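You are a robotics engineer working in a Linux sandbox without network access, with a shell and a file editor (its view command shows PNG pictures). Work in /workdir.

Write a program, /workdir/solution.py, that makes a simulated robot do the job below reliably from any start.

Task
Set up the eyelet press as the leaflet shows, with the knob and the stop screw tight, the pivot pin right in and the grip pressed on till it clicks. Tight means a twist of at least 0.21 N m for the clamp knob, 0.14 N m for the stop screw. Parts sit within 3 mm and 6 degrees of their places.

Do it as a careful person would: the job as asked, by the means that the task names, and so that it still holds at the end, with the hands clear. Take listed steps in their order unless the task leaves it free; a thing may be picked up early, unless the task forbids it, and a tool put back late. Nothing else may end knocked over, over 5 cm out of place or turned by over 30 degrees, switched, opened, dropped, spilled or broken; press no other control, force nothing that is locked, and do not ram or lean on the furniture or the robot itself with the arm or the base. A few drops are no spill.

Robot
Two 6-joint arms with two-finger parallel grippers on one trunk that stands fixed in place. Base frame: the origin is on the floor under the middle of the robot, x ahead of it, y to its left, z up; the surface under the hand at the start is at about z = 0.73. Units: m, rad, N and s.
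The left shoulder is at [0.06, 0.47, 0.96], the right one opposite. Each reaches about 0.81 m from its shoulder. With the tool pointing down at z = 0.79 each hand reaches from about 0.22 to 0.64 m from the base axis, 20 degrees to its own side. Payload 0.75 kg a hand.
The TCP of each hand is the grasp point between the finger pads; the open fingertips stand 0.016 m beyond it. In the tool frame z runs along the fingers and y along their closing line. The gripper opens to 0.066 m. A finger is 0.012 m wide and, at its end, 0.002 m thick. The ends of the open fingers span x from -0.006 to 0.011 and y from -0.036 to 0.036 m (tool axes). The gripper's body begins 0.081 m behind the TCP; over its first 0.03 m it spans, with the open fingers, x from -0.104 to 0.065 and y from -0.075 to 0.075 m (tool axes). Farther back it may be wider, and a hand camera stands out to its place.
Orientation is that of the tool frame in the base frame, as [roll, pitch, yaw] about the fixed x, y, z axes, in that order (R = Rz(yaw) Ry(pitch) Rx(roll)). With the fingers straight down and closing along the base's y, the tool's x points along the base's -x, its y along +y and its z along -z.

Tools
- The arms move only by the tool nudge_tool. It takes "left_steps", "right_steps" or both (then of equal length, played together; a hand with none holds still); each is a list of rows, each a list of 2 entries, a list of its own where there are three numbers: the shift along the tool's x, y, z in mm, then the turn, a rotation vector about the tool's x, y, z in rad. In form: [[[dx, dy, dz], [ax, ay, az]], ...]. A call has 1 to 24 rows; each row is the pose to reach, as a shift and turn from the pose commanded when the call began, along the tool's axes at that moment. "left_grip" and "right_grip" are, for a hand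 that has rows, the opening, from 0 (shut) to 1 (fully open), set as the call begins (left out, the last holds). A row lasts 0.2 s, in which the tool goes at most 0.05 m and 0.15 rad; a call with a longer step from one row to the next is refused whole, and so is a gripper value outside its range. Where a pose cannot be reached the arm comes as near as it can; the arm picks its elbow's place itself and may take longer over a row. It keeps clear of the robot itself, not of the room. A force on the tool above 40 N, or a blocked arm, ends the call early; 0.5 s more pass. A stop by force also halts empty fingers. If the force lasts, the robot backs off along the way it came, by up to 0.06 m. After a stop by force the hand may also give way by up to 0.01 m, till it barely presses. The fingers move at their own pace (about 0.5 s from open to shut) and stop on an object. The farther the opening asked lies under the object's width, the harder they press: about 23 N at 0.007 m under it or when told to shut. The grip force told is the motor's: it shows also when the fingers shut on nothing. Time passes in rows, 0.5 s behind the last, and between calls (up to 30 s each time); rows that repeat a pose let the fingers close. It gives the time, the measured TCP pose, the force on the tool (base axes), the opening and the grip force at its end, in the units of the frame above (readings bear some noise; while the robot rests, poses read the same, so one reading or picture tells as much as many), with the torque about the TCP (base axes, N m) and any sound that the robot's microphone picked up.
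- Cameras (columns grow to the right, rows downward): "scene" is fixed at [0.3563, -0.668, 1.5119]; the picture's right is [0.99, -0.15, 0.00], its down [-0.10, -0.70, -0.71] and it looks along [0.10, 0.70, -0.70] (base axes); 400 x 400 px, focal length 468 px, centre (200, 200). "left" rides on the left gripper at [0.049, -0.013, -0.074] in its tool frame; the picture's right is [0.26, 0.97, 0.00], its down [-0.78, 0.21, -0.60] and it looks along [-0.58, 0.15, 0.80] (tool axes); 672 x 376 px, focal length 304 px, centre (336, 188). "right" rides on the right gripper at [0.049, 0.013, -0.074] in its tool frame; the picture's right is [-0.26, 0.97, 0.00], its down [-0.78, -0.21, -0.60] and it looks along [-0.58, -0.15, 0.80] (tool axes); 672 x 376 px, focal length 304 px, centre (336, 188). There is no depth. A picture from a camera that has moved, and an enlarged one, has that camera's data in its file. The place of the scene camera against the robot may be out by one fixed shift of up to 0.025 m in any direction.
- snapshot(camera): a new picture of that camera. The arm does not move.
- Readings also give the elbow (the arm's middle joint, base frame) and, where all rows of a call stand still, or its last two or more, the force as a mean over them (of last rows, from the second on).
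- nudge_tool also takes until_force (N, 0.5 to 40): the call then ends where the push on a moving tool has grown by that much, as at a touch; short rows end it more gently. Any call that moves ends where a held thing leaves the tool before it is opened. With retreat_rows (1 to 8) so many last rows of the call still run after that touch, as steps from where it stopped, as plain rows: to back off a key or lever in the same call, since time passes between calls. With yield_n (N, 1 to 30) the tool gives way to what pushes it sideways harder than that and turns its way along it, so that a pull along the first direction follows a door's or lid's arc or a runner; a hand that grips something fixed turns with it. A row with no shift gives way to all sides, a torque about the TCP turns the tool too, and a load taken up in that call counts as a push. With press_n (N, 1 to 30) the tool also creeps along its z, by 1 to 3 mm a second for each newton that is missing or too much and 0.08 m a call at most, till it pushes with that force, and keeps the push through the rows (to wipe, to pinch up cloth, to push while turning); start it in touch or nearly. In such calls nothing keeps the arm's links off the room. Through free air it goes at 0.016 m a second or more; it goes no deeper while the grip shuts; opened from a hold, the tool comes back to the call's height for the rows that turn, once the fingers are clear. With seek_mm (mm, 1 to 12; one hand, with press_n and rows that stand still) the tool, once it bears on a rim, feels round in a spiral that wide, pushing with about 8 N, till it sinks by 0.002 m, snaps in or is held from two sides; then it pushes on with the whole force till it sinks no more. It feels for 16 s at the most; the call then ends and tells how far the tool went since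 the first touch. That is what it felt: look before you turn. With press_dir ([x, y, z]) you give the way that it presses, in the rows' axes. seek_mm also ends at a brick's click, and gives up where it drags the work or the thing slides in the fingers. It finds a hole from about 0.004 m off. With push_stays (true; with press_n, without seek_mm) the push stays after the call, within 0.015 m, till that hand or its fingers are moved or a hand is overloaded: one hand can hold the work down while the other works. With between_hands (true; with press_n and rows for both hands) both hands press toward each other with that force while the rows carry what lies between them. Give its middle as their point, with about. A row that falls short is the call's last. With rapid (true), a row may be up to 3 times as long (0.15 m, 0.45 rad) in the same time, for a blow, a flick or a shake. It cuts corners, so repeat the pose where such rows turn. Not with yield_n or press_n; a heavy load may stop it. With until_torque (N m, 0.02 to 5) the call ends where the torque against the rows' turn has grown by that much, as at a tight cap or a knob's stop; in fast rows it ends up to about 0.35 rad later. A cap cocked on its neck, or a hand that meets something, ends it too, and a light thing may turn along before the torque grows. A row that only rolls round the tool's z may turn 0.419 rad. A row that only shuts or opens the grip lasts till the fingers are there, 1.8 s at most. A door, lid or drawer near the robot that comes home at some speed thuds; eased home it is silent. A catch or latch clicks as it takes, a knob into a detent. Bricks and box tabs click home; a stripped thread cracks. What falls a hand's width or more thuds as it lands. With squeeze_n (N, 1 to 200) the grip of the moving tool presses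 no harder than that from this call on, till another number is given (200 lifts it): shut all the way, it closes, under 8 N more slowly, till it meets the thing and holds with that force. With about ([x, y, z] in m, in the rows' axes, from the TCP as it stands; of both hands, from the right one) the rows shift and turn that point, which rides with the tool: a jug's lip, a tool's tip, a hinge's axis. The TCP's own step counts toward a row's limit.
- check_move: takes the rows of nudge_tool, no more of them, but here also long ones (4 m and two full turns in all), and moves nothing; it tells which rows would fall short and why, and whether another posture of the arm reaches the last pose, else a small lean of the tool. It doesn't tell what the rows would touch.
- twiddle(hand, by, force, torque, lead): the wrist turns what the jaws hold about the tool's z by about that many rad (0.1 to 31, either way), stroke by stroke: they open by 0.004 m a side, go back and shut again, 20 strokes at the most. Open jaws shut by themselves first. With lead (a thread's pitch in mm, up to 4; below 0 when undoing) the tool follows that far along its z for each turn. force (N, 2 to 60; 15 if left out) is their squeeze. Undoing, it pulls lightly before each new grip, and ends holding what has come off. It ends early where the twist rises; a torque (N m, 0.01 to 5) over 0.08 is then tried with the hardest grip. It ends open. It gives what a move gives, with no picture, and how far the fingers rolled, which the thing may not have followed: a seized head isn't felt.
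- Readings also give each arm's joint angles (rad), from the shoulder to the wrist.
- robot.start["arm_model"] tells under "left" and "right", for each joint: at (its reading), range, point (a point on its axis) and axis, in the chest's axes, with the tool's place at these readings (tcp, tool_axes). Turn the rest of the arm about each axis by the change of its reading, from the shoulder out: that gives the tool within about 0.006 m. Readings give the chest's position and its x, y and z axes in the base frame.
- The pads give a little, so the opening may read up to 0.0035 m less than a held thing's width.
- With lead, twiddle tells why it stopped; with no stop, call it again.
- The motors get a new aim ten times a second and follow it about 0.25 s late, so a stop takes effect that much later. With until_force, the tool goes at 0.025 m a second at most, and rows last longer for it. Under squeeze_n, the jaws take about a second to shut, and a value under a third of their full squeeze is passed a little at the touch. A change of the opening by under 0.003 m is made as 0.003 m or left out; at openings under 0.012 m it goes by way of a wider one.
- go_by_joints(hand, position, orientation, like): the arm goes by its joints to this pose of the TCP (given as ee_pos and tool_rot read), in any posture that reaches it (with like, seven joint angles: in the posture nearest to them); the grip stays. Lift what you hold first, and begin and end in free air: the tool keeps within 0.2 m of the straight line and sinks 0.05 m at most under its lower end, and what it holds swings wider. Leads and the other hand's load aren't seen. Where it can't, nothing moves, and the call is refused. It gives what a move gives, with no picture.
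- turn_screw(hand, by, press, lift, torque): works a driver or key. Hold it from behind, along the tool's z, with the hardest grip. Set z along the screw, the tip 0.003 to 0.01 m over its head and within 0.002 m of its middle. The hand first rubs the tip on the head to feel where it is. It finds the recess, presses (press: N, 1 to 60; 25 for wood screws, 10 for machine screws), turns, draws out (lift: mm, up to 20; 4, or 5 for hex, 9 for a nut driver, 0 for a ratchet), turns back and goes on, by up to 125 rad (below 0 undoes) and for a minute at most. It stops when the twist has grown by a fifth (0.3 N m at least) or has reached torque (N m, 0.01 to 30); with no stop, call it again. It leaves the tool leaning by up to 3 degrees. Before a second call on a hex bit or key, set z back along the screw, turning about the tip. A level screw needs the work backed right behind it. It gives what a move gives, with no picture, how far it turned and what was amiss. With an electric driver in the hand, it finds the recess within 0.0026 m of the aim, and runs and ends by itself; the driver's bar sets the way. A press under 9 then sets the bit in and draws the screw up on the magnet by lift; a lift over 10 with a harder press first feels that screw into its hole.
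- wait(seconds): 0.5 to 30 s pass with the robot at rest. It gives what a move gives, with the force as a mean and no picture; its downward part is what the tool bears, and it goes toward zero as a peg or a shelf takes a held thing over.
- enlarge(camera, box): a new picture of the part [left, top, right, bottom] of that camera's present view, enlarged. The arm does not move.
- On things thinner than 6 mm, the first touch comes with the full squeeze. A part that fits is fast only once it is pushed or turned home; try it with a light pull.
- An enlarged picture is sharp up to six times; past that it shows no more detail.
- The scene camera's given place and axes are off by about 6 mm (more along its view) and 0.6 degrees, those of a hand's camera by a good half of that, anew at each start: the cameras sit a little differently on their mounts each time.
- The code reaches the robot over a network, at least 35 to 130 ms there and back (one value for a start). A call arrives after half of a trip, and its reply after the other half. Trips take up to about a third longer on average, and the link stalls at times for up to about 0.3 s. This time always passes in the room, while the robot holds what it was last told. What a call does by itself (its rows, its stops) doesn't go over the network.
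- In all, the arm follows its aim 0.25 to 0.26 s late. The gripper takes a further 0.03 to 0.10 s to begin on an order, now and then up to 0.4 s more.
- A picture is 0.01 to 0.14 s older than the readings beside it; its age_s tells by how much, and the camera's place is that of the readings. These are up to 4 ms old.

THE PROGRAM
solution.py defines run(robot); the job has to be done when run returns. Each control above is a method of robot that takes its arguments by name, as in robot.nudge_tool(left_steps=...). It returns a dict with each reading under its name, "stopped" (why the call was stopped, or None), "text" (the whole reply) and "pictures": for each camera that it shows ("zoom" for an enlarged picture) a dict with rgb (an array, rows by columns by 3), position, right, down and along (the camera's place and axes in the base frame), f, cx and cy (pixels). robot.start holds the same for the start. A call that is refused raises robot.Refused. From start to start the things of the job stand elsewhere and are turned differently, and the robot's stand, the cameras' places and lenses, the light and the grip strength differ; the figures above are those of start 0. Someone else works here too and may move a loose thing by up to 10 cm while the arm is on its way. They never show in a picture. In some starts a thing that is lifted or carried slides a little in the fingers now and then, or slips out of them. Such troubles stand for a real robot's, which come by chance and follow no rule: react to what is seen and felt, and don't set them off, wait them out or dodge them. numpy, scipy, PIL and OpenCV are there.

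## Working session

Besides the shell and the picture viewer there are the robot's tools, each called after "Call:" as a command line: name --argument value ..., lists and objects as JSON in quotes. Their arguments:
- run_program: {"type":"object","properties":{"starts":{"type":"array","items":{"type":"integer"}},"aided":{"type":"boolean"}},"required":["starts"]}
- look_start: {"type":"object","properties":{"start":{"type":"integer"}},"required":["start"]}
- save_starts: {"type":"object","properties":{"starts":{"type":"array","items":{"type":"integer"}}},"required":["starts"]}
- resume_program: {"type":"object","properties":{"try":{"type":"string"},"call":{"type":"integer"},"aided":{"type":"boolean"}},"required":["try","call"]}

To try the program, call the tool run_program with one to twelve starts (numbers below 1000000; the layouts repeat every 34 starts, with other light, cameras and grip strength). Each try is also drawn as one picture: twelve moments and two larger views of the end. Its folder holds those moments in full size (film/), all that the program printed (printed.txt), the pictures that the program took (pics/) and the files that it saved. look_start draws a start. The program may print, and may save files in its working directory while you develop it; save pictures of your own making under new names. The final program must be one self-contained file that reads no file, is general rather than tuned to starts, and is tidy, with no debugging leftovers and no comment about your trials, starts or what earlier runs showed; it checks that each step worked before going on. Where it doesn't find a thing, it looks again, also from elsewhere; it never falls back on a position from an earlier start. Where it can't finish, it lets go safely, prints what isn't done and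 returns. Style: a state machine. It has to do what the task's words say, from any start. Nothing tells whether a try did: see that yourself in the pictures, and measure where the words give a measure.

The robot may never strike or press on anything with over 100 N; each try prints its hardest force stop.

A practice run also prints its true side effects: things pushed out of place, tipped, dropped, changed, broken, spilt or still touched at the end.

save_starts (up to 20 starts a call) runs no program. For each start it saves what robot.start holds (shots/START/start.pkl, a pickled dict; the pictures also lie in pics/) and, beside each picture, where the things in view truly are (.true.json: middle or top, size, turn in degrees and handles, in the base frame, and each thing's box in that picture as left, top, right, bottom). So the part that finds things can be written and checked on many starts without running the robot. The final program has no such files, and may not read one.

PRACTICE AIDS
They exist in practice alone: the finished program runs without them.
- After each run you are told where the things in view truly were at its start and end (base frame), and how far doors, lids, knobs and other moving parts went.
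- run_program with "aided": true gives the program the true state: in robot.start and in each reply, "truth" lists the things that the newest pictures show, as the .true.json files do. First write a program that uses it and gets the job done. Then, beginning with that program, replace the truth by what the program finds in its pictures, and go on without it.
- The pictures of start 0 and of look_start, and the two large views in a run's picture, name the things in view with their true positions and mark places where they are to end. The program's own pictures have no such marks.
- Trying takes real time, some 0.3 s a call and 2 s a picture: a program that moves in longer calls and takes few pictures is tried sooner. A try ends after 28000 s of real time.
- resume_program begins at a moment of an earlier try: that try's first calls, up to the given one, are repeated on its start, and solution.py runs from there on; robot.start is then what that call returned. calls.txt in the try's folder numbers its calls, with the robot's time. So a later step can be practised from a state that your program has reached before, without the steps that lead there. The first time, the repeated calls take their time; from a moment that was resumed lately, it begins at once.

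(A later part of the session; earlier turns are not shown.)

```bash
cd /workdir && cat src/j_hold.py src/k_work.py
```

```text
# --------------------------------------------------------- choosing a grasp

class Seat:
    """A part's place in the press's frame, what it goes into and which way, and where (mm before the place) it does so."""

    def __init__(self, host, R, place, way, entry, rim, release=0, hands=HANDS):
        self.host, self.T, self.way, self.hands = host, pose(R, np.multiply(place, MM)), unit(way), hands
        self.entry, self.rim, self.release = entry * MM, rim * MM, release * MM

    def before(self, frame, distance):
        return frame @ shifted(self.T, -self.way * distance)


NOTCH = 7.5
FORWARD = rot(-EZ * 90 * DEG) @ LEVEL
SEATS = {"shoe": Seat("press", None, (0.4, 0, 14.3), EX, 62, 56), "die": Seat("shoe", None, (0.4, 0, 14.2), -EZ, 13, 9.3, 1),
         "knob": Seat("shoe", None, (-59.8, 0, 5.6), -EZ, 22, 18, 5.2), "screw": Seat("press", None, (0, -38, 111), -EZ, 13, 9, 5.2),
         "spring": Seat("press", None, (0, 0, 120), -EZ, 7, 3), "ram": Seat("press", None, (0, 0, 46), -EZ, 106, 100),
         "lever": Seat("press", FORWARD, (0, 44, 164), (0, 1, -0.17), 29, 24, hands=["right"]),
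         "pin": Seat("press", rot(EZ * math.pi) @ LEVEL, (14.5, 44, 164), EX, 33, 29, 8, hands=["left"]),
         "grip": Seat("lever", FORWARD, (0, -94, 164), EY, 41, 36.5, 20)}
# Where each part may be pinched: how far along it (mm), its width there (mm), and the cost of that choice.
PINCHES = {"shoe": [(-50, 29.8, 0), (-60, 29.8, 2), (-35, 29.8, 0), (-20, 29.8, 1)],
           "die": [(15, 22, 0), (17.5, 22, 0.5), (12, 22, 1.5), (4, 12.3, 4)],
           "knob": [(32.5, 27.2, 0), (35.5, 27.2, 1.5), (29, 27.2, 2), (11, 5.4, 7)],
           "screw": [(28, 21.2, 0), (31, 21.2, 2), (15, 10.5, 5)], "spring": [(17, 21.5, 0)],
           "ram": [(105, 26, 0), (70, 13.9, 4)], "lever": [(78, 12.1, 0), (92, 12.1, 4), (80, 15.3, 1), (95, 15.3, 4)],
           "pin": [(39.5, 17.8, 0), (43, 17.8, 1.5)], "grip": [(31, 21.3, 0), (42, 21.3, 2)]}
REARS = {"shoe": pose(rot(-EY * 90 * DEG), (-0.086, 0, 0.005)), "pin": pose(None, (0, 0, 0.047)), "grip": pose(None, (0, 0, 0.064))}
DEPTHS = {"shoe": (13,), "lever": (7, 11.5, 13.5)}


class Hold:
    """A way to hold a part: the part's pose G in the tool's frame, and its width between the fingers."""

    def __init__(self, G, width, cost=0.0, firm=False):
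        self.G, self.width, self.cost, self.firm = G, width, cost, firm


@lru_cache(maxsize=None)
def holds(name):
    """The ways to pinch a part; those that keep its leading end from the hand's camera cost more."""
    found = []
    for (along, width, cost), lean in itertools.product(PINCHES[name], range(-170, 171, 10)):
        for depth, yaw in itertools.product(DEPTHS.get(name, (7, 11.5)), (0,) if name in TURNED else (0, math.pi)):
            R, pinch = tool_axes(yaw, lean * DEG), np.array([0, 0, along], float)
            if name == "lever":
                R = rot(EZ * 90 * DEG * (width > 13)) @ LEVEL @ R
            if name == "shoe":
                pinch = np.array([along, 0, 3.5 * math.cos(lean * DEG) + 5.6 * abs(math.sin(lean * DEG)) + 2.9])
            G = inv(pose(R, (pinch - R @ (2.2, 0, depth)) * MM))
            balls = hand_balls("left", round(width) + 2)
            if (name in TURNED or abs(lean) <= 70) and (SHAPES[name].distance(apply(inv(G), balls[:, :3])) > balls[:, 3]).all():
                tip = apply(inv(CAMERA["left"]), G[:3, 3] + G[:3, 0] * 0.02 * (name == "shoe"))
                blind = 4 * (abs(tip[1]) > 0.55 * tip[2])
                ideal = 70 if name in ("pin", "grip") else 0
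                found.append(Hold(G, width * MM, cost + blind + 0.2 * (depth - 7) + ((abs(lean) - ideal) / 70) ** 2,
                                  cost == 0 and depth == 7 and abs(lean) <= 70))
    return found


def flipped(T):
    """The spring's pose, end for end."""
    return T @ pose(rot(EX * math.pi), (0, 0, 0.026))


def alike(name, T, step=15):
    """All the poses in which a part looks the same as in T."""
    if name not in TURNED:
        return [T] + [T @ pose(rot(EZ * math.pi))] * (name == "lever")
    R = rot(EZ * heading(T[:3, 2])) @ rot(EY * math.acos(np.clip(T[2, 2], -1, 1)))
    poses = [pose(R @ rot(EZ * spin * DEG), T[:3, 3]) for spin in np.arange(0, 360, step)]
    return poses + [flipped(P) for P in poses if name == "spring"]


def matched(name, T, like):
    """Of the poses in which a part looks the same as in T, the one nearest to another."""
    if name not in TURNED:
        return min(alike(name, T), key=lambda P: norm(gap(P, like)[1]))
    if name == "spring" and T[:3, 2] @ like[:3, 2] < 0:
        T = flipped(T)
    return pose(rot(swing(like[:3, 2], T[:3, 2])) @ like[:3, :3], T[:3, 3])


class Place:
    """A pose P of a part, the shifts by which it gets clear, the hands that may serve it and how far their jaws may slant.

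    A part that is let go there comes to rest at the place that it settles to. The rival is where the other arm will be.
    """

    def __init__(self, P, exits, hands=HANDS, slant=0.1, seated=False, goal=False, settles=None, rival=None):
        self.P, self.exits, self.hands, self.slant, self.rival = P, exits, hands, slant, rival
        self.seated, self.goal, self.settles = seated, goal or seated, settles or self


class Stance:
    """The tool's pose T where a hand takes a part from a place or leaves it there."""

    def __init__(self, hand, hold, T, place):
        self.hand, self.hold, self.T, self.place = hand, hold, T, place
        self.q = inverse(hand, T)
        self.cost = strain(self.q) + (0 if place.seated else 8 * T[2, 1] ** 2)
        self.checked, self.opening, self.back = False, OPEN, EZ

    def passage(self, space, shifts, width):
        """The worst cost met when the tool is shifted so."""
        worst, last = 0.0, self.q
        for d in shifts:
            q = inverse(self.hand, shifted(self.T, d))
            if not comfortable(q) or np.abs(q - last).max() > 0.8:
                return math.inf
            worst, last = max(worst, space.crowding(q, width) + strain(q) - strain(self.q)), q
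            if worst == math.inf:
                break
        return worst

    def check(self, space):
        """Adds the cost of nearby things, and settles how wide the fingers open and how the empty hand comes and goes."""
        self.checked, space = True, copy.copy(space)
        space.rival = space.rival or self.place.rival
        extra, self.opening = min((space.crowding(self.q, self.hold.width + gap) + cost, self.hold.width + gap)
                                  for gap, cost in ((0.02, 0), (0.012, 0.5), (0.007, 2)))
        if extra < math.inf:
            ways = [(-self.T[:3, 2], 0), (unit(EZ - self.T[:3, 1] * self.T[2, 1]), 0.7)]
            coming, self.back = min(((self.passage(space, np.outer((0.012, 0.03, 0.06), way), self.opening) + cost, way)
                                     for way, cost in ways), key=lambda option: option[0])
            stops = [np.zeros(3)] + self.place.exits
            shifts = [d for a, b in zip(stops, stops[1:]) for d in np.linspace(a, b, int(norm(b - a) / 0.025) + 2)]
            extra += (coming + self.passage(space, shifts, self.hold.width)) / 2
        self.cost += extra


def cheapest_chain(name, places, spaces, held=None):
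    """The cost and the stances, taking and leaving by turns, that bring a part from the first place, or a hand, to a goal.

    Stances are checked against the surroundings only when they come into question.
    """
    grips = [held] * bool(held) + [(hand, hold) for hand in spaces for hold in holds(name)]
    table = {}
    for i, place in enumerate(places):
        poses = np.array(alike(name, place.P))
        for k, (hand, hold) in enumerate(grips):
            served = hand in place.hands and (place.settles is place or hold.width < 0.014)
            tools = poses[:len(poses) * served] @ inv(hold.G)
            slant = 0.8 if held and k == 0 else place.slant
            tools = tools[(tools[:, 2, 2] < (0.2 if place.seated else -0.3)) & (np.abs(tools[:, 2, 1]) < slant)]
            table[i, k] = sorted((Stance(hand, hold, T, place) for T in tools), key=lambda stance: stance.cost)
    onward = np.array([math.inf if place.goal else 0 for place in places])
    source = [places.index(place.settles) for place in places]
    costs = np.array([[table[i, k][0].cost if table[i, k] else math.inf for k in range(len(grips))] for i in range(len(places))])
    fees = np.array([hold.cost + 7 for _, hold in grips])
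    while True:
        in_hand = [np.r_[0, np.full(len(grips) - 1, math.inf)] if held else costs[0] + fees]
        lying = [(in_hand[0] + costs).min(1)]
        for _ in range(3):
            in_hand.append(((lying[-1] + onward)[:, None] + costs[source]).min(0) + fees)
            lying.append((in_hand[-1] + costs).min(1))
        total, moves, place = min((lying[n][i], n, i) for n in range(4) for i in np.flatnonzero(onward))
        if total == math.inf:
            return total, []
        cells = []
        for n in range(moves, -1, -1):
            k = (in_hand[n] + costs[place]).argmin()
            cells.append((place, k))
            place = (lying[n - 1] + onward + costs[source, k]).argmin() if n else 0
            cells += [(source[place], k)] * bool(n or not held)
        cell = next((cell for cell in cells[-1:] + cells if not table[cell][0].checked), None)
        if cell is None:
            return total, [table[cell][0] for cell in cells[::-1]]
        table[cell][0].check(spaces[grips[cell[1]][0]])
        table[cell].sort(key=lambda stance: stance.cost)
        costs[cell] = table[cell][0].cost


def best_sweep(name, P, spaces):
    """The stances, in clockwise order, of the longest easy stroke that turns a part which stands at P."""
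    best = (math.inf, [])
    for hand, hold in [(hand, hold) for hand in spaces for hold in holds(name) if hold.firm]:
        ring = [Stance(hand, hold, A @ inv(hold.G), Place(P, [], seated=True)) for A in alike(name, P, NOTCH)[::-1]]
        costs = [s.cost + spaces[hand].crowding(s.q, hold.width + 0.012) if s.cost < best[0] else math.inf for s in ring]
        for first in range(len(ring)):
            worst = costs[first]
            for n in range(1, 19):
                last, worst = (first + n) % len(ring), max(worst, costs[(first + n) % len(ring)])
                if worst == math.inf or np.abs(ring[last].q - ring[last - 1].q).max() > 0.5:
                    break
                cost = worst + 4 * (1 + hold.G[2, 2]) + 70 / n
                if cost < best[0]:
                    best = (cost, (ring * 2)[first:first + n + 1])
    return best[1]


def best_poke(name, P, spaces):
    """The easiest stance in which shut fingertips bear on the rear end of a part that sits at P."""
    rear, options = P @ REARS[name], []
    place = Place(rear, [rear[:3, 2] * 0.015], seated=True)
    for hand, lean in itertools.product(spaces, range(-60, 61, 15)):
        R = tool_axes(0, lean * DEG)
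        tip = np.array([2.6 + 4.9 * np.sign(lean), 0, 16.2]) * MM
        hold = Hold(inv(pose(R, -R @ tip)), 0)
        for stance in [Stance(hand, hold, A @ inv(hold.G), place) for A in alike("pin", rear)]:
            if stance.cost < math.inf:
                cost = stance.cost + stance.passage(spaces[hand], [np.zeros(3)] + place.exits, 0) + 2 * (lean / 60) ** 2
                options += [(-cost, stance)] * bool(cost < math.inf)
    return next(iter(best_of(options, 1)), None)


# ------------------------------------------------------------------ handling

LIFT = EZ * 0.035
# The lever stays in its place only once the pin is in, so the two hands fit them together.
MATES = {"lever": "pin", "pin": "lever"}
# The tilts in which a part may be put down on the bench.
LAID = {"shoe": (0,), "die": (0, 62), "knob": (90, 180), "screw": (90, 180), "spring": (0, 90), "ram": (86,), "lever": (90,),
        "pin": (85, 180), "grip": (90,)}


class Handler(Cell):
    """Takes parts up and puts them down."""

    def __init__(self, robot):
        super().__init__(robot)
        self.placed, self.trodden, self.last_seen, self.booked = set(), np.zeros((0, 2)), {}, {}

    def holder(self, name):
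        return next((hand for hand, (held, _) in self.held.items() if held == name), None)

    def frame(self, name):
        """The press's pose as it is implied by what a part goes into."""
        host, press = SEATS[name].host, self.calibration.press
        if host not in self.placed:
            return press
        return matched(host, self.things[host], press @ SEATS[host].T) @ inv(SEATS[host].T)

    def ground(self):
        """The edges of the stretch of bench on which things have been seen to stand."""
        corners = [apply(T, np.vstack(SHAPES[n].pieces)[::3])[:, :2] for n, T in self.things.items() if n in RESTS]
        corners += [self.trodden, apply(self.calibration.press, [(-0.2, -0.12, 0), (-0.2, 0.25, 0), (0.05, 0, 0)])[:, :2]]
        hull = ConvexHull(np.vstack(corners))
        self.trodden = hull.points[hull.vertices]
        return hull.equations

    def stations(self, name, count, goal):
        """Places where a part may be put down: at so many clear spots for each hand, and as many for both."""
        edges, shape = self.ground(), SHAPES[name]
        taken = self.obstacles([name])
        if name != "shoe" and "shoe" not in self.placed:
            taken.append((SHAPES["shoe"], shifted(SEATS["shoe"].before(self.calibration.press, 0.08), -EZ * 0.014)))

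        def room(P):
            inside = -(P[:, :2] @ edges[:, :2].T + edges[:, 2]).max(1)
            return np.min([s.distance(apply(inv(T), P)) for s, T in taken] + [3 * inside + 0.06], axis=0)

        cells = np.array([(x, y, BENCH_Z + 0.005) for x in np.arange(0.25, 0.62, 0.01) for y in np.arange(-0.4, 0.45, 0.01)])
        tight = np.maximum(0.07 + shape.radius - room(cells), 0) ** 2 * 40
        reach = [np.abs(np.linalg.norm((cells - SHOULDER[hand])[:, :2], axis=1) - 0.42) for hand in HANDS]
        turns = [rot(EZ * yaw * DEG) @ rot(EY * tilt * DEG) for tilt in LAID[name]
                 for yaw in range(0, 360, 30 if tilt % 180 or name == "shoe" else 360)]
        places = []
        for far in (reach + [np.maximum(*reach)]) * count:
            spot = cells[(tight + far).argmin()]
            tight += 10 * (np.linalg.norm(cells - spot, axis=1) < 0.055)
            for R in turns:
                if room(apply(laid(name, R, spot), shape.P[::len(shape.P) // 60])).min() > 0.008:
                    places.append(Place(laid(name, R, spot), [LIFT], goal=goal))
                    for roll in (-1, 1) * (name == "lever" and not goal):
                        places.append(Place(laid(name, R @ rot(EZ * roll * 90 * DEG), spot), [LIFT]))
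                        tipped = shifted(laid(name, R @ rot(EZ * roll * 52 * DEG), spot), EZ * 0.005)
                        places.append(Place(tipped, [LIFT], slant=0.8, settles=places[-1]))
        return places

    def spaces(self, name, *without):
        """The free space of each hand that is at liberty to handle a part."""
        return {hand: Space(hand, self.obstacles((name,) + without), OPEN, None, self.steadying and self.body(self.steadying))
                for hand in HANDS if self.held.get(hand, [name])[0] == name}

    def plan(self, name, aside=False, without=(), counts=(0, 1, 4)):
        """Stances that bring a part to its seat, or only out of the way; more places on the bench are tried as need be."""
        frame, seat = self.frame(name), SEATS[name]
        held = next(((hand, Hold(G, self.arms[hand].width + 0.001)) for hand, (n, G) in self.held.items() if n == name), None)
        spaces = self.spaces(name, *without)
        out, chain = frame[:3, :3] @ seat.way * (seat.release - seat.entry), []
        for count in counts:
            places = [] if held else [Place(self.things[name], [LIFT + EZ * 0.015 * (name == "ram")], slant=0.75)]
            places += self.stations(name, count, aside)
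            if not aside:
                places.append(Place(seat.before(frame, seat.release), [out] + [out + EZ * 0.02] * (name == "shoe"), seat.hands,
                                    slant=2, seated=True, rival=self.booked.get(MATES.get(name))))
            if any(place.goal for place in places):
                cost, chain = cheapest_chain(name, places, spaces, held)
                if cost < (18, 36)[count > 0] - 8 * bool(held):
                    break
        if chain and name in MATES and not aside:
            last = chain[-1]
            self.booked[name] = body_balls(last.hand, last.q, last.opening)
        return chain

    def plan_past_others(self, name):
        """A part and its stances: this one, or first a loose one that lies on it, in its way in or in the hands' way."""
        seat, frame = SEATS[name], self.frame(name)
        loose = [other for other in SEATS if other in self.things and other != name and other not in self.placed]
        swept = [(seat.before(frame, d), 0.004) for d in np.linspace(0, seat.entry, 4)]
        if name in self.things:
            swept += [(shifted(self.things[name], EZ * rise), 0.0015) for rise in (0.005, 0.015)]

        def clearance(other):
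            P = apply(self.things[other], SHAPES[other].P[::9])
            return min(SHAPES[name].distance(apply(inv(T), P)).min() - margin for T, margin in swept)

        loose.sort(key=clearance)
        for other in itertools.takewhile(lambda other: clearance(other) < 0, loose):
            if chain := self.plan(other, aside=True):
                return other, chain
        own = self.plan(name)
        if not own or max(stance.cost for stance in own) > 12:
            near = [other for other in loose if clearance(other) < 0.09]
            for other in near:
                easier = self.plan(name, without=[other] if own else near)
                if easier and (not own or max(stance.cost for stance in easier) < 8) and (chain := self.plan(other, aside=True)):
                    return other, chain
        return name, own

    def aimed(self, name, stance):
        """The tool's pose for a stance, by the latest sight of the part."""
        return matched(name, self.things[name], stance.T @ stance.hold.G) @ inv(stance.hold.G)

    def forget(self, name):
        self.last_seen[name] = middle(name, self.things.pop(name))
        self.certainty.pop(name, None)

    def refresh(self, hand, name):
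        """Looks closely at a resting part. If it is gone it is forgotten, and so is a board that has gone with it."""
        if self.sharpen(hand, name):
            return
        for board in [board for board in BOARDS if board in self.things]:
            under = [(SHAPES[board], self.things[board])]
            load = [part for part in SEATS if part in self.things and floor_under(middle(part, self.things[part]), under) > BENCH_Z]
            if name in load and not self.sharpen(hand, board):
                for thing in set(load + [board]) - {name}:
                    self.forget(thing)
        self.forget(name)
        raise Trouble("the " + name + " is not where it was")

    def seize(self, name, stance):
        """Comes to a part in two stages, looking at each, and grips it; gives the tool's pose."""
        hand, arm, T = stance.hand, self.arms[stance.hand], stance.T
        self.park(OTHER[hand])
        arm.opening = OPEN
        self.travel(hand, inverse(hand, shifted(T, stance.back * 0.06)))
        self.way_out[hand] = (T, stance.back * 0.06, stance.opening)
        for distance in (0.024, 0):
            self.refresh(hand, name)
            T = self.aimed(name, stance)
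            if norm(gap(T, stance.T)[0]) > 0.006 or norm(gap(T, stance.T)[1]) > 10 * DEG:
                raise Trouble("the " + name + " lies otherwise than was thought")
            arm.opening = stance.opening
            arm.line(shifted(T, stance.back * (distance + 0.002)))
        arm.settle(T, PINCH, (0.0015, 0.0015, 0.001))
        note("at part", (inv(T) @ arm.tool())[:3, 3] / MM)
        before = inv(arm.tool()) @ self.things[name]
        arm.grip(0)
        note("gripped", name, arm.width / MM, arm.reply[hand + "_finger_force"])
        if abs(arm.width - stance.hold.width) > 0.005:
            raise Trouble("the fingers missed the " + name)
        self.held[hand] = (name, shifted(before, EY * (middle(name, stance.hold.G) - middle(name, before))[1]))
        del self.things[name], self.way_out[hand]
        return T

    def take(self, name, stance):
        T = self.seize(name, stance)
        self.way_out[stance.hand] = (T, stance.place.exits[0], stance.opening)
        self.withdraw(stance.hand)
        self.check_held(stance.hand)

    def check_grip(self, hand):
        if self.arms[hand].width < EMPTY:
            raise Trouble("the " + self.held[hand][0] + " has slipped out")

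    def check_held(self, hand, view=None):
        """Makes sure that a part is still in the fingers, and measures how it sits there."""
        self.check_grip(hand)
        if not self.inspect(hand, view):
            raise Trouble("the " + self.held[hand][0] + " is not made out in the fingers")

    def let_go(self, stance):
        """Opens the fingers and draws the hand away."""
        arm = self.arms[stance.hand]
        name, G = self.held.pop(stance.hand)
        self.things[name] = arm.tool() @ G
        self.certainty.pop(name, None)
        self.way_out[stance.hand] = (arm.tool(), stance.back * 0.06, stance.opening)
        self.withdraw(stance.hand)

    def carried(self, hand, P, like):
        """The tool's pose, near like, that gives the held part the pose P."""
        name, G = self.held[hand]
        return matched(name, P, like @ G) @ inv(G)

    def put(self, stance):
        """Lays the held part on the bench."""
        hand, arm, P = stance.hand, self.arms[stance.hand], stance.T @ stance.hold.G
        name = self.held[hand][0]
        self.park(OTHER[hand])
        self.travel(hand, inverse(hand, shifted(stance.T, stance.place.exits[-1])))
        self.check_grip(hand)
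        self.inspect(hand)
        T = self.carried(hand, P, stance.T)
        self.way_out[hand] = (T, LIFT, stance.opening)
        arm.line(shifted(T, EZ * 0.004))
        arm.line(shifted(T, -EZ * 0.0005), pace=0.003, free=False)
        self.let_go(stance)
        self.things[name] = matched(name, stance.place.settles.P, self.things[name])
        self.refresh(hand, name)

    def free(self, hand):
        """Rids a hand of its part, whatever way it is held, by lowering it until it touches."""
        if hand in self.held:
            arm = self.arms[hand]
            self.park(hand)
            T = arm.tool()
            fall = apply(T, np.vstack([self.held_points(hand), (0, 0, 0.02)]))[:, 2].min() - floor_under(T[:3, 3], self.obstacles())
            arm.line(shifted(T, -EZ * (fall - 0.002)), free=False, until_force=20)
            del self.held[hand]
            self.way_out[hand] = (arm.tool(), EZ * fall, OPEN)
```

```bash
cd /workdir && cat src/l_fit.py src/g_arm.py src/h_find.py
```

```text
# ------------------------------------------------------------------- fitting

COARSE_TO_FINE = (14, 8, 5, 3, 2, 1.5)
BLOCKED = 0.0028


class Fitter(Handler):
    """Brings parts into their seats."""

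    def __init__(self, robot):
        super().__init__(robot)
        self.drift, self.drift_doubt = np.zeros(3), np.eye(3)

    def target(self, stance, distance, frame=None):
        """The tool's pose that holds the part so far before its seat."""
        name = self.held[stance.hand][0]
        place = SEATS[name].before(self.frame(name) if frame is None else frame, distance)
        return shifted(self.carried(stance.hand, place, stance.T), self.drift)

    def misfit(self, hand):
        """How far the held part is from its seat: along its way in, and across it."""
        name, G = self.held[hand]
        frame, seat = self.frame(name), SEATS[name]
        way, place = frame[:3, :3] @ seat.way, shifted(frame @ seat.T, self.drift)
        d = gap(matched(name, self.arms[hand].tool() @ G, place), place)[0]
        return d @ way, d - way * (d @ way)

    def fit_near(self, eye, view, name, T, point):
        """Fits a thing whose turn is known well in an enlarged picture; gives a point's shift and its covariance."""
        prior, others = pinned(spread(0.0015, 0.006), T, point), self.screens(eye, [name])
        fit = max((fit_edges(SHAPES[name], T, [view], prior, others, widths) for widths in (COARSE_TO_FINE, COARSE_TO_FINE[2:])), key=merit)
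        ray = unit(point - view.T[:3, 3])
        cover = fit.doubt(point, 0.006) + np.outer(ray, ray) * 0.0005 ** 2 + np.eye(3) * 0.0001 ** 2
        shift = apply(fit.T @ inv(T), point) - point
        note("  near", eye, name, merit(fit), fit.count, shift @ self.calibration.press[:3, :3] / MM, np.sqrt(np.diag(cover)) / MM)
        show("near_" + name, view, [(SHAPES[name], fit.T)], others)
        return (shift, cover) if merit(fit) > 0.4 and view.inside(view.project(point)[0]) else (np.zeros(3), np.eye(3))

    def sight_seat(self, hand, eye):
        """Sees a held part and its seat in one picture, and so learns how far the arm's readings drift from the truth."""
        name, G = self.held[hand]
        seat, frame = SEATS[name], self.frame(name)
        mouth, tip = seat.before(frame, seat.rim)[:3, 3], matched(name, self.arms[hand].tool() @ G, frame @ seat.T)[:3, 3]
        centre = middle(name, self.arms[hand].tool() @ G)
        view = self.look(eye, (mouth + centre) / 2, max(0.036, norm(mouth - centre) / 2 + 0.02))
        if eye == hand:
            self.check_held(hand, view)
        elif not self.sight_press(eye, [self.look(eye), view]):
            return
        host, host_doubt = self.fit_near(eye, view, seat.host, self.things.get(seat.host, self.calibration.press), mouth)
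        part, part_doubt = self.fit_near(eye, view, name, self.arms[hand].tool() @ self.held[hand][1], tip)
        gain = self.drift_doubt @ np.linalg.inv(self.drift_doubt + host_doubt + part_doubt)
        self.drift = self.drift + gain @ (host - part - self.drift)
        self.drift_doubt = self.drift_doubt - gain @ self.drift_doubt + np.eye(3) * 0.0002 ** 2
        note("drift", self.drift @ frame[:3, :3] / MM, "off", -self.misfit(hand)[1] @ frame[:3, :3] / MM)

    def watch(self, hand):
        """Brings the other hand's camera to where it sees the held part's way in from another side."""
        name, other = self.held[hand][0], OTHER[hand]
        mouth = SEATS[name].before(self.frame(name), SEATS[name].entry + 0.004)[:3, 3]
        side = unit((SHOULDER[other] - mouth) * (1, 1, 0)) + 0.6 * EZ
        return other == self.steadying or self.visit(other, mouth, 0.17, side, without=[name], room=0.03)

    def push(self, stance, distance, force=0.0):
        """Moves the held part toward a place on its way in, leaning on it with a force; tells how far from its seat it is then."""
        name = self.held[stance.hand][0]
        way = self.frame(name)[:3, :3] @ SEATS[name].way
        self.arms[stance.hand].line(self.target(stance, distance), free=False, pace=0.004, push=way * force)
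        along, across = self.misfit(stance.hand)
        note("step", distance / MM, force, along / MM, -across @ self.calibration.press[:3, :3] / MM)
        self.check_grip(stance.hand)
        if along < distance + BLOCKED:
            self.drift = self.drift - 0.3 * across
        return along

    def advance(self, stance):
        """Moves a lined-up part in by steps, a little harder where it sticks; tells how far from its seat it came to rest."""
        name = self.held[stance.hand][0]
        last = SEATS[name].release - 0.002
        first = max(SEATS[name].rim - 0.0045, last)
        for distance in np.linspace(first, last, math.ceil((first - last) / 0.009) + 1):
            along, allowed = self.push(stance, distance), max(distance, last + 0.0017) + BLOCKED
            if along > allowed and name not in ("spring", "lever"):
                along = self.push(stance, distance, 4)
            if along > allowed:
                break
        return along

    def insert(self, stance):
        """Lines a held part up by sight and moves it in; where it meets the rim, it is drawn back and lined up anew."""
        hand, arm, name = stance.hand, self.arms[stance.hand], self.held[stance.hand][0]
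        seat, watched = SEATS[name], None
        self.drift, self.drift_doubt, arm.heard = np.zeros(3), np.eye(3) * 0.001 ** 2, ""
        self.park(OTHER[hand])
        self.travel(hand, inverse(hand, shifted(stance.T, stance.place.exits[-1])))
        self.sight_press(hand, [self.look(hand)])
        self.check_held(hand)
        arm.line(self.target(stance, seat.entry))
        self.way_out[hand] = (stance.T, stance.place.exits[0], stance.opening)
        for attempt in range(10):
            self.sight_seat(hand, hand)
            if watched is None and (attempt or np.trace(self.drift_doubt) > 0.0015 ** 2):
                watched = self.watch(hand)
            if watched:
                self.sight_seat(hand, OTHER[hand])
            self.drift = self.drift + self.rng.normal(size=3) * 0.0001 * max(attempt - 3, 0)
            arm.settle(self.target(stance, seat.entry), self.held[hand][1][:3, 3], 0.0009, 3)
            along = self.advance(stance)
            if along < seat.release + 0.0025:
                return
            arm.line(shifted(arm.tool(), self.frame(name)[:3, :3] @ seat.way * (along - seat.entry)), free=False, pace=0.006)
        raise Trouble("the " + name + " does not go in")


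# -------------------------------------------------------------------- arms

OPEN, EMPTY = 0.066, 0.0025
PINCH = np.array([0.002, 0, 0.008])
PARKED = np.array([-0.5, -0.5, 2.0, 0.0, 1.6, 0.0])
# A joint rests off its command by: a constant, a share of its load, its friction, and friction that grows with the load.
LAG = np.array([[0, 0, 4, 0], [4, 2.6, 11, 1.4], [0, 2.2, 4, 1.8], [0, 8, 4.5, 3], [0, 6, 6, 2], [0, 0, 5, 0]]) * MM
LAG_SPREAD = np.array([[1, 0, 1, 0], [3, 0.7, 3, 0.4], [4, 1.5, 3, 0.8], [1, 3, 1, 2], [1, 4, 1, 2], [1, 1, 1, 1]]) * MM
STIFFNESS = np.array([90, 135, 200, 40, 80, 14])
LAG_NOISE = np.array([1.3, 1.7, 2.2, 3.5, 3.0, 3.5]) * MM


class Trouble(Exception):
    """A step did not go as planned."""


def joint_load(hand, q):
    """Torque of the arm's own weight about each joint."""
    P, axes, T = joint_frames(hand, q)
    torque = np.zeros(6)
    for last, mass, centre in ((2, 0.8, 0.3 * P[1] + 0.7 * P[2]), (3, 0.75, (P[2] + P[4]) / 2),
                               (5, 0.12, P[4] + 0.045 * T[:3, 2]), (6, 0.7, apply(T, (-0.012, 0, -0.11)))):
        torque[:last] += 9.81 * mass * np.cross(centre - P[:last], axes[:last])[:, 2]
    return torque


def lag_terms(hand, q, way):
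    load = joint_load(hand, q)
    return np.c_[np.ones(6), load, -way, -way * np.abs(load)]


class Arm:
    """One arm. It is told true joint angles and leads its soft joints by as much as they lag."""

    def __init__(self, robot, hand, calibration):
        self.robot, self.hand, self.calibration = robot, hand, calibration
        self.lag, self.doubt = LAG.copy(), np.array([np.diag(s ** 2) for s in LAG_SPREAD])
        self.way, self.command, self.opening, self.told, self.heard = np.zeros(6), None, OPEN, OPEN, ""
        self.q = np.delete(robot.start[hand + "_joint angles"], 2)
        self.read(robot.start)
        self.aim = self.q

    def read(self, reply):
        self.reply, self.width = reply, round(float(reply[self.hand + "_grip_width"]), 4)
        R = Rotation.from_euler("xyz", reply[self.hand + "_tool_rot"]).as_matrix()
        self.q = np.delete(reply[self.hand + "_joint angles"], 2)
        self.read_pose(pose(R, reply[self.hand + "_ee_pos"]))
        self.heard += " ".join(line for line in reply.get("text", "").splitlines() if line.startswith("heard"))

    def clicked(self):
        return "snap" in self.heard or "click" in self.heard

    def read_pose(self, T):
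        q = inverse(self.hand, T, self.q)
        if q is not None and np.abs(q - self.q).max() < 0.2:
            self.q = q

    def angles(self):
        return self.calibration.true_angles(self.hand, self.q)

    def tool(self):
        return forward(self.hand, self.angles())

    def camera(self):
        return self.tool() @ self.calibration.mount[self.hand]

    def jump(self, command):
        """Sets the motors' command outright."""
        T = forward(self.hand, command)
        self.read(self.robot.go_by_joints(hand=self.hand, position=T[:3, 3].tolist(), like=np.insert(command, 2, 0).tolist(),
                                          orientation=Rotation.from_matrix(T[:3, :3]).as_euler("xyz").tolist()))
        self.command, self.aim, self.way = command, self.q, np.zeros(6)

    def relax(self):
        """Commands the arm to where it is, so that it presses on nothing."""
        self.jump(self.q - (lag_terms(self.hand, self.q, np.zeros(6)) * self.lag).sum(1))

    def send(self, commands, **options):
        """Plays motor commands as rows, once the fingers have moved; tells why they were cut short, if they were."""
        if self.command is None:
            self.relax()
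        poses, last = [self.command] * int(self.opening != self.told), self.command
        self.told = self.opening
        for command in commands:
            d, w = gap(forward(self.hand, last), forward(self.hand, command))
            n = int(max(norm(d) / 0.045, norm(w) / 0.135)) + 1
            poses += list(np.linspace(last, command, n + 1)[1:])
            last = command
        for first in range(0, len(poses), 24):
            back, batch = inv(forward(self.hand, self.command)), poses[first:first + 24]
            steps = [back @ forward(self.hand, q) for q in batch]
            rows = [[(T[:3, 3] / MM).tolist(), rotvec(T[:3, :3]).tolist()] for T in steps]
            self.read(self.robot.nudge_tool(**{self.hand + "_steps": rows, self.hand + "_grip": self.opening / OPEN}, **options))
            self.command = batch[-1]
            reason = self.reply["stopped"]
            if reason:
                self.relax()
                return reason
        return None

    def follow(self, path, pace=0.035, free=True, push=(0, 0, 0), **options):
        """Goes through true postures, so far a row; a free move, one that touches nothing, teaches the lag."""
        start = self.q if free else self.aim
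        commands, last = [], start
        for posture in path:
            posture = self.calibration.motor_angles(self.hand, posture)
            n = int(norm((posture - last) * [0.5, 0.55, 0.45, 0.28, 0.3, 0.28]) / pace) + 1
            for k, q in enumerate(np.linspace(last, posture, n + 1)[1:]):
                way = np.clip(self.way + (posture - last) / n / LAG_NOISE, -1, 1)
                if np.abs(way - self.way)[:3].max() > 1 and norm(posture - last) / n > 0.006:
                    here = q - (posture - last) / n
                    commands.append(here - (lag_terms(self.hand, here, 0.8 * way) * self.lag).sum(1))
                self.way = way
                commands.append(q - (lag_terms(self.hand, q, way) * self.lag).sum(1))
            last = posture
        points, axes, T = joint_frames(self.hand, last)
        commands = list(commands + np.dot(push, twists(points, axes, apply(T, PINCH))[:3]) / STIFFNESS)
        end, self.aim = commands.pop(), last
        before = commands[-1] if commands else end if self.command is None else self.command
        reason = self.send(commands + [before + (end - before) * s for s in (0.6, 0.88, 1, 1)], **options)
        if free and reason:
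            raise Trouble("the " + self.hand + " arm was stopped: " + str(reason))
        if free:
            self.learn(norm(last - start))
        return reason

    def learn(self, travel):
        terms = lag_terms(self.hand, self.q, self.way)
        for j in range(6):
            self.doubt[j, 0, 0] += (LAG_SPREAD[j, 0] * (0.35 + min(travel, 1))) ** 2
            gain = self.doubt[j] @ terms[j] / (terms[j] @ self.doubt[j] @ terms[j] + LAG_NOISE[j] ** 2)
            self.lag[j] += gain * np.clip(self.q[j] - self.aim[j], -0.015, 0.015)
            self.doubt[j] -= np.outer(gain, terms[j] @ self.doubt[j])
        self.lag = np.clip(self.lag, LAG - 5 * LAG_SPREAD, LAG + 5 * LAG_SPREAD)

    def postures(self, poses, start=None):
        """True joint angles along straight lines through the poses."""
        q = self.calibration.true_angles(self.hand, self.aim) if start is None else start
        path, last = [], forward(self.hand, q)
        for T in poses:
            d, w = gap(last, T)
            n = int(max(norm(d) / 0.015, norm(w) / 0.1)) + 1
            for i in range(1, n + 1):
                ahead = inverse(self.hand, blend(last, T, i / n), q)
                if ahead is None or np.abs(ahead - q).max() > 0.9 or not comfortable(ahead, -0.08):
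                    raise Trouble("the " + self.hand + " arm cannot follow a line")
                path.append(q := ahead)
            last = T
        return path

    def line(self, *poses, pace=0.008, free=True, **options):
        return self.follow(self.postures(poses, self.angles() if free else None), pace, free, **options)

    def settle(self, T, point=(0, 0, 0.008), limit=0.0006, tries=5):
        """Repeats a move until a point of the tool is within limit (one, or one for each base axis) of its place."""
        for _ in range(tries):
            if norm((apply(T, point) - apply(self.tool(), point)) / limit) < 1 and norm(gap(T, self.tool())[1]) < DEG:
                return
            self.line(T)

    def grip(self, opening, squeeze=200):
        if self.command is None:
            self.relax()
        self.opening = min(opening, OPEN)
        self.send([self.command], squeeze_n=squeeze)


# ----------------------------------------------------------- finding things

# How each thing may rest: the tilt of its z from the vertical, its turns about that z, and the step of heading to try.
RESTS = {"rack": [(0, (0,), 5)], "rest": [(0, (0,), 5)], "spring": [(0, (0,), 45), (90, (0, 90, 180, 270), 15)],
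         "screw": [(90, (0,), 12), (180, (0,), 360), (70, (0,), 15)], "shoe": [(0, (0,), 7.5)],
         "knob": [(90, (0, 22), 12), (180, (0, 15, 30), 360), (69, (0,), 15)], "pin": [(85, (0,), 12), (180, (0,), 360)],
         "grip": [(90, (0,), 10), (0, (0,), 360)], "ram": [(86, (0,), 7.5), (180, (0,), 360)], "lever": [(90, (0, 90), 5)],
         "die": [(0, (0,), 360), (157, (0,), 45), (90, (0,), 20), (62, (0,), 20)]}
SPINS = {"spring": (0, 90, 180, 270), "knob": (0, 15, 30)}
TOPS = {"rack": 0.012, "rest": 0.012, "shoe": 0.01, "press": 0.014}
LEVEL = np.array([[0, 0, 1.0], [0, -1, 0], [1, 0, 0]])
STOWED = {"ram": ("rack", pose(None, (-0.028, 0.0625, 0.012))), "lever": ("rest", pose(LEVEL, (-0.088, 0.04, 0.032))),
          "pin": ("rest", pose(rot(-EZ * 90 * DEG) @ LEVEL, (-0.06, -0.01, 0.025))),
          "grip": ("rest", pose(LEVEL, (0.013, -0.03, 0.029)))}
# The least and most brightness, redness and yellowness of each thing.
STEEL, BLACK = ((-0.9, 0.9), (-0.22, 0.25), (-0.22, 0.4)), ((-3, -0.1), (-0.25, 0.2), (-0.25, 0.25))
WOOD = ((-0.9, 0.7), (0.12, 0.5), (0.15, 0.6))
TINTS = {"rack": WOOD, "rest": WOOD, "shoe": ((-3, 0.2),) + BLACK[1:], "die": STEEL, "knob": BLACK, "ram": STEEL,
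         "screw": ((-2, 1), (0.05, 0.6), (0.55, 3)), "spring": ((-2, 0.6), (0.3, 3), (-0.4, 0.35)),
         "pin": ((-2, 1), (0.5, 3), (0.4, 3)), "grip": BLACK, "lever": STEEL}


def tints(rgb, neutral):
    """Brightness, redness and yellowness of pixels, as logarithms against the bench's colour."""
    r, g, b = np.moveaxis(np.log((np.asarray(rgb, np.float32) + 6) / (neutral + 6)), -1, 0)
    return (r + g + b) / 3, r - g, g - b


def bench_colour(view):
    """The commonest pale colour in the upper, free part of a picture."""
    pixels = cv2.resize(view.rgb[:200], None, fx=0.125, fy=0.125, interpolation=cv2.INTER_AREA).reshape(-1, 3)
    level, red, yellow = tints(pixels, np.array([90, 98, 108], np.float32))
    place = np.c_[level * 0.25, red, yellow]
    crowd = np.exp(-cdist(place, place, "sqeuclidean") / 0.004).sum(1)
    return pixels[(crowd * np.exp(-(red ** 2 + yellow ** 2) / 0.05 - np.minimum(level + 0.5, 0) ** 2 / 0.1)).argmax()].astype(np.float32)


def darker(view):
    """Mask of the pixels that are darker than their surroundings."""
    grey = cv2.blur(view.rgb[..., 1], (3, 3))
    return grey < 0.84 * cv2.medianBlur(np.where(view.fingers(), np.uint8(np.median(grey[:150])), grey), 81)


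def blobs(mask, least, close=3):
    """Centre and area of each patch of a mask, the largest first."""
    mask = cv2.morphologyEx(mask.astype(np.uint8), cv2.MORPH_CLOSE, np.ones((close, close), np.uint8))
    _, _, stats, centres = cv2.connectedComponentsWithStats(mask)
    return sorted(((c, s[4]) for c, s in zip(centres[1:], stats[1:]) if s[4] >= least), key=lambda b: -b[1])


def slid(view, shape, T, reach, others=(), blur=2.0, most=200):
    """Score and pose of a shape after it is swung about the camera to where its edges match best."""
    score, shift, _ = view.slide(shape, T, reach, others, blur, most)
    uv = view.project(apply(T, shape.middle))[0]
    return score, turned(T, swing(unit(view.rays(uv)), unit(view.rays(uv + shift))), view.T[:3, 3])


def on_workplace(P):
    """Which points, in the press's frame, lie on the stretch of bench that belongs to this job."""
    return (P[..., 0] > -0.31) & (P[..., 0] < 0.19) & (np.abs(P[..., 1]) < 0.5)


def best_of(scored, n):
    return [item[1] for item in sorted(scored, key=lambda item: -item[0])[:n]]


def lowest(name, T):
    return apply(T, np.vstack(SHAPES[name].pieces))[:, 2].min()


def middle(name, T):
    return apply(T, SHAPES[name].middle)


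def laid(name, R, spot):
    """The pose of a thing that is turned by R and rests on the bench with its middle over a spot."""
    T = pose(R, np.r_[spot[:2], 0] - R @ SHAPES[name].middle)
    return shifted(T, EZ * (BENCH_Z - lowest(name, T)))


def rest_turns(name):
    return [rot(EZ * yaw * DEG) @ rot(EY * tilt * DEG) @ rot(EZ * spin * DEG)
            for tilt, spins, step in RESTS[name] for spin in spins for yaw in np.arange(0, 360, step)]


def tinted(name, rgb, neutral):
    """Mask of the pixels that have a thing's colour."""
    return np.all([(t > low) & (t < high) for t, (low, high) in zip(tints(rgb, neutral), TINTS[name])], axis=0)


def colour_share(name, T, view, neutral):
    """The share of a thing's place in a picture that has its colour."""
    inside = view.cover([(SHAPES[name], T)]) & ~view.fingers()
    return float(tinted(name, view.rgb[inside], neutral).mean()) if inside.any() else 0.0


def merit(fit):
    return fit.support * min(1, fit.count / 120) ** 0.5


def looseness(name, T, shift, height, tilt):
    """What is known of a resting thing's pose; its heading is freer than its tilt, and coils and flutes may lie any way."""
    cover = np.linalg.inv(spread((shift, shift, height), (tilt, tilt, max(tilt, 0.12))))
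    spin = np.r_[0, 0, 0, T[:3, 2]] * (0.6 if name in SPINS else 0)
    return np.linalg.inv(cover + np.outer(spin, spin))


def floor_under(point, others):
    """The height of the bench, or of the flat top that lies on it, under a point."""
    tops = {SHAPES[name]: top for name, top in TOPS.items()}
    return BENCH_Z + max([0] + [tops[shape] for shape, T in others
                                if shape in tops and shape.distance(apply(inv(T), [[*point[:2], BENCH_Z + 0.005]]))[0] < 0.001])


def recognise(name, view, uv, reach, others):
    """The best fit of a thing that rests, any way up, within reach (m) of where a pixel points."""
    shape, spot = SHAPES[name], view.on_level(uv, BENCH_Z + 0.015)
    rough = view.crop(spot, shape.radius + reach + 0.01, np.clip(42 / shape.radius, 600, 2200))
    pixels = int(reach * rough.f / rough.project(spot)[1])
    guesses, fits = [], []
    for R in rest_turns(name):
        T = laid(name, R, spot)
        score, shift, _ = rough.slide(shape, T, pixels, [o for o in others if o[0] not in map(SHAPES.get, TOPS)], 1.6, 100)
        centre = middle(name, T)
        aim = rough.project(centre)[0] + shift
        height = centre[2] + floor_under(rough.on_level(aim, centre[2] + 0.008), others) - BENCH_Z
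        guesses.append((score, shifted(T, rough.on_level(aim, height) - centre)))
    for G in best_of(guesses, 5):
        for height, tilt, favour in ((0.0005, 0.006, 1.15), (0.006, 0.002 / shape.radius, 1))[:1 if name in BOARDS else 2]:
            prior = looseness(name, G, 0.012, height, tilt)
            T = fit_edges(shape, G, [rough], prior, others, (4, 3, 2, 1.2), most=200).T
            fit = fit_edges(shape, T, [view], prior, others, (3, 2), G, 400)
            fit = fit_edges(shape, fit.T, [view], looseness(name, G, 0.004, 0.002, 0.0006 / shape.radius), others, (1.6, 1.3), most=400)
            fits.append((merit(fit) * fit.count ** 0.1 * favour, fit))
    return best_of(fits, 1)[0]


def oddities(view, known, press):
    """Pixels round which a picture shows edges of all directions that no known thing explains, the clearest first."""
    small = [(shape, T) for shape, T in known if shape not in (SHAPES["rack"], SHAPES["rest"], SHAPES["press"], SHAPES["shoe"])]
    explained = (view.fingers(5) | view.cover(small, 3)).astype(np.uint8)
    for shape, T in known:
        if len(shape.P):
            for u, v in np.rint(view.project(apply(T, shape.P[view.samples(shape, T, most=3000)]))[0]).astype(int):
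                cv2.circle(explained, (u, v), 3, 1, -1)
    maps = np.array([cv2.GaussianBlur(m * m * (1 - explained), (0, 0), 6) for m in view.maps()])
    odd = np.sqrt(maps[:4] * maps[4:]).sum(0)
    v, u = np.nonzero((odd >= cv2.dilate(odd, np.ones((19, 19), np.uint8))) & (odd > 0.012))
    uv = np.c_[u, v][np.argsort(-odd[v, u])].astype(float)
    spots = view.on_level(uv, BENCH_Z + 0.015)
    return uv[on_workplace(apply(inv(press), spots)) & (np.linalg.norm(spots - view.T[:3, 3], axis=1) < 0.52)]


def loosened(info, shift, turn):
    """What is left of the knowledge of a pose when so much doubt is added."""
    return np.linalg.inv(np.linalg.inv(info + spread(0.1, 1.0)) + np.linalg.inv(spread(shift, turn)))


def fused(new, old):
    """Two fits of one thing made into one, or the new one alone where they disagree."""
    difference = np.concatenate(gap(new.T, old.T))
    step = np.linalg.solve(new.info + old.info, old.info @ difference)
    if step @ new.info @ difference > 60:
        return new
    return Fit(nudged(new.T, step), new.info + old.info, new.support, new.count)
```

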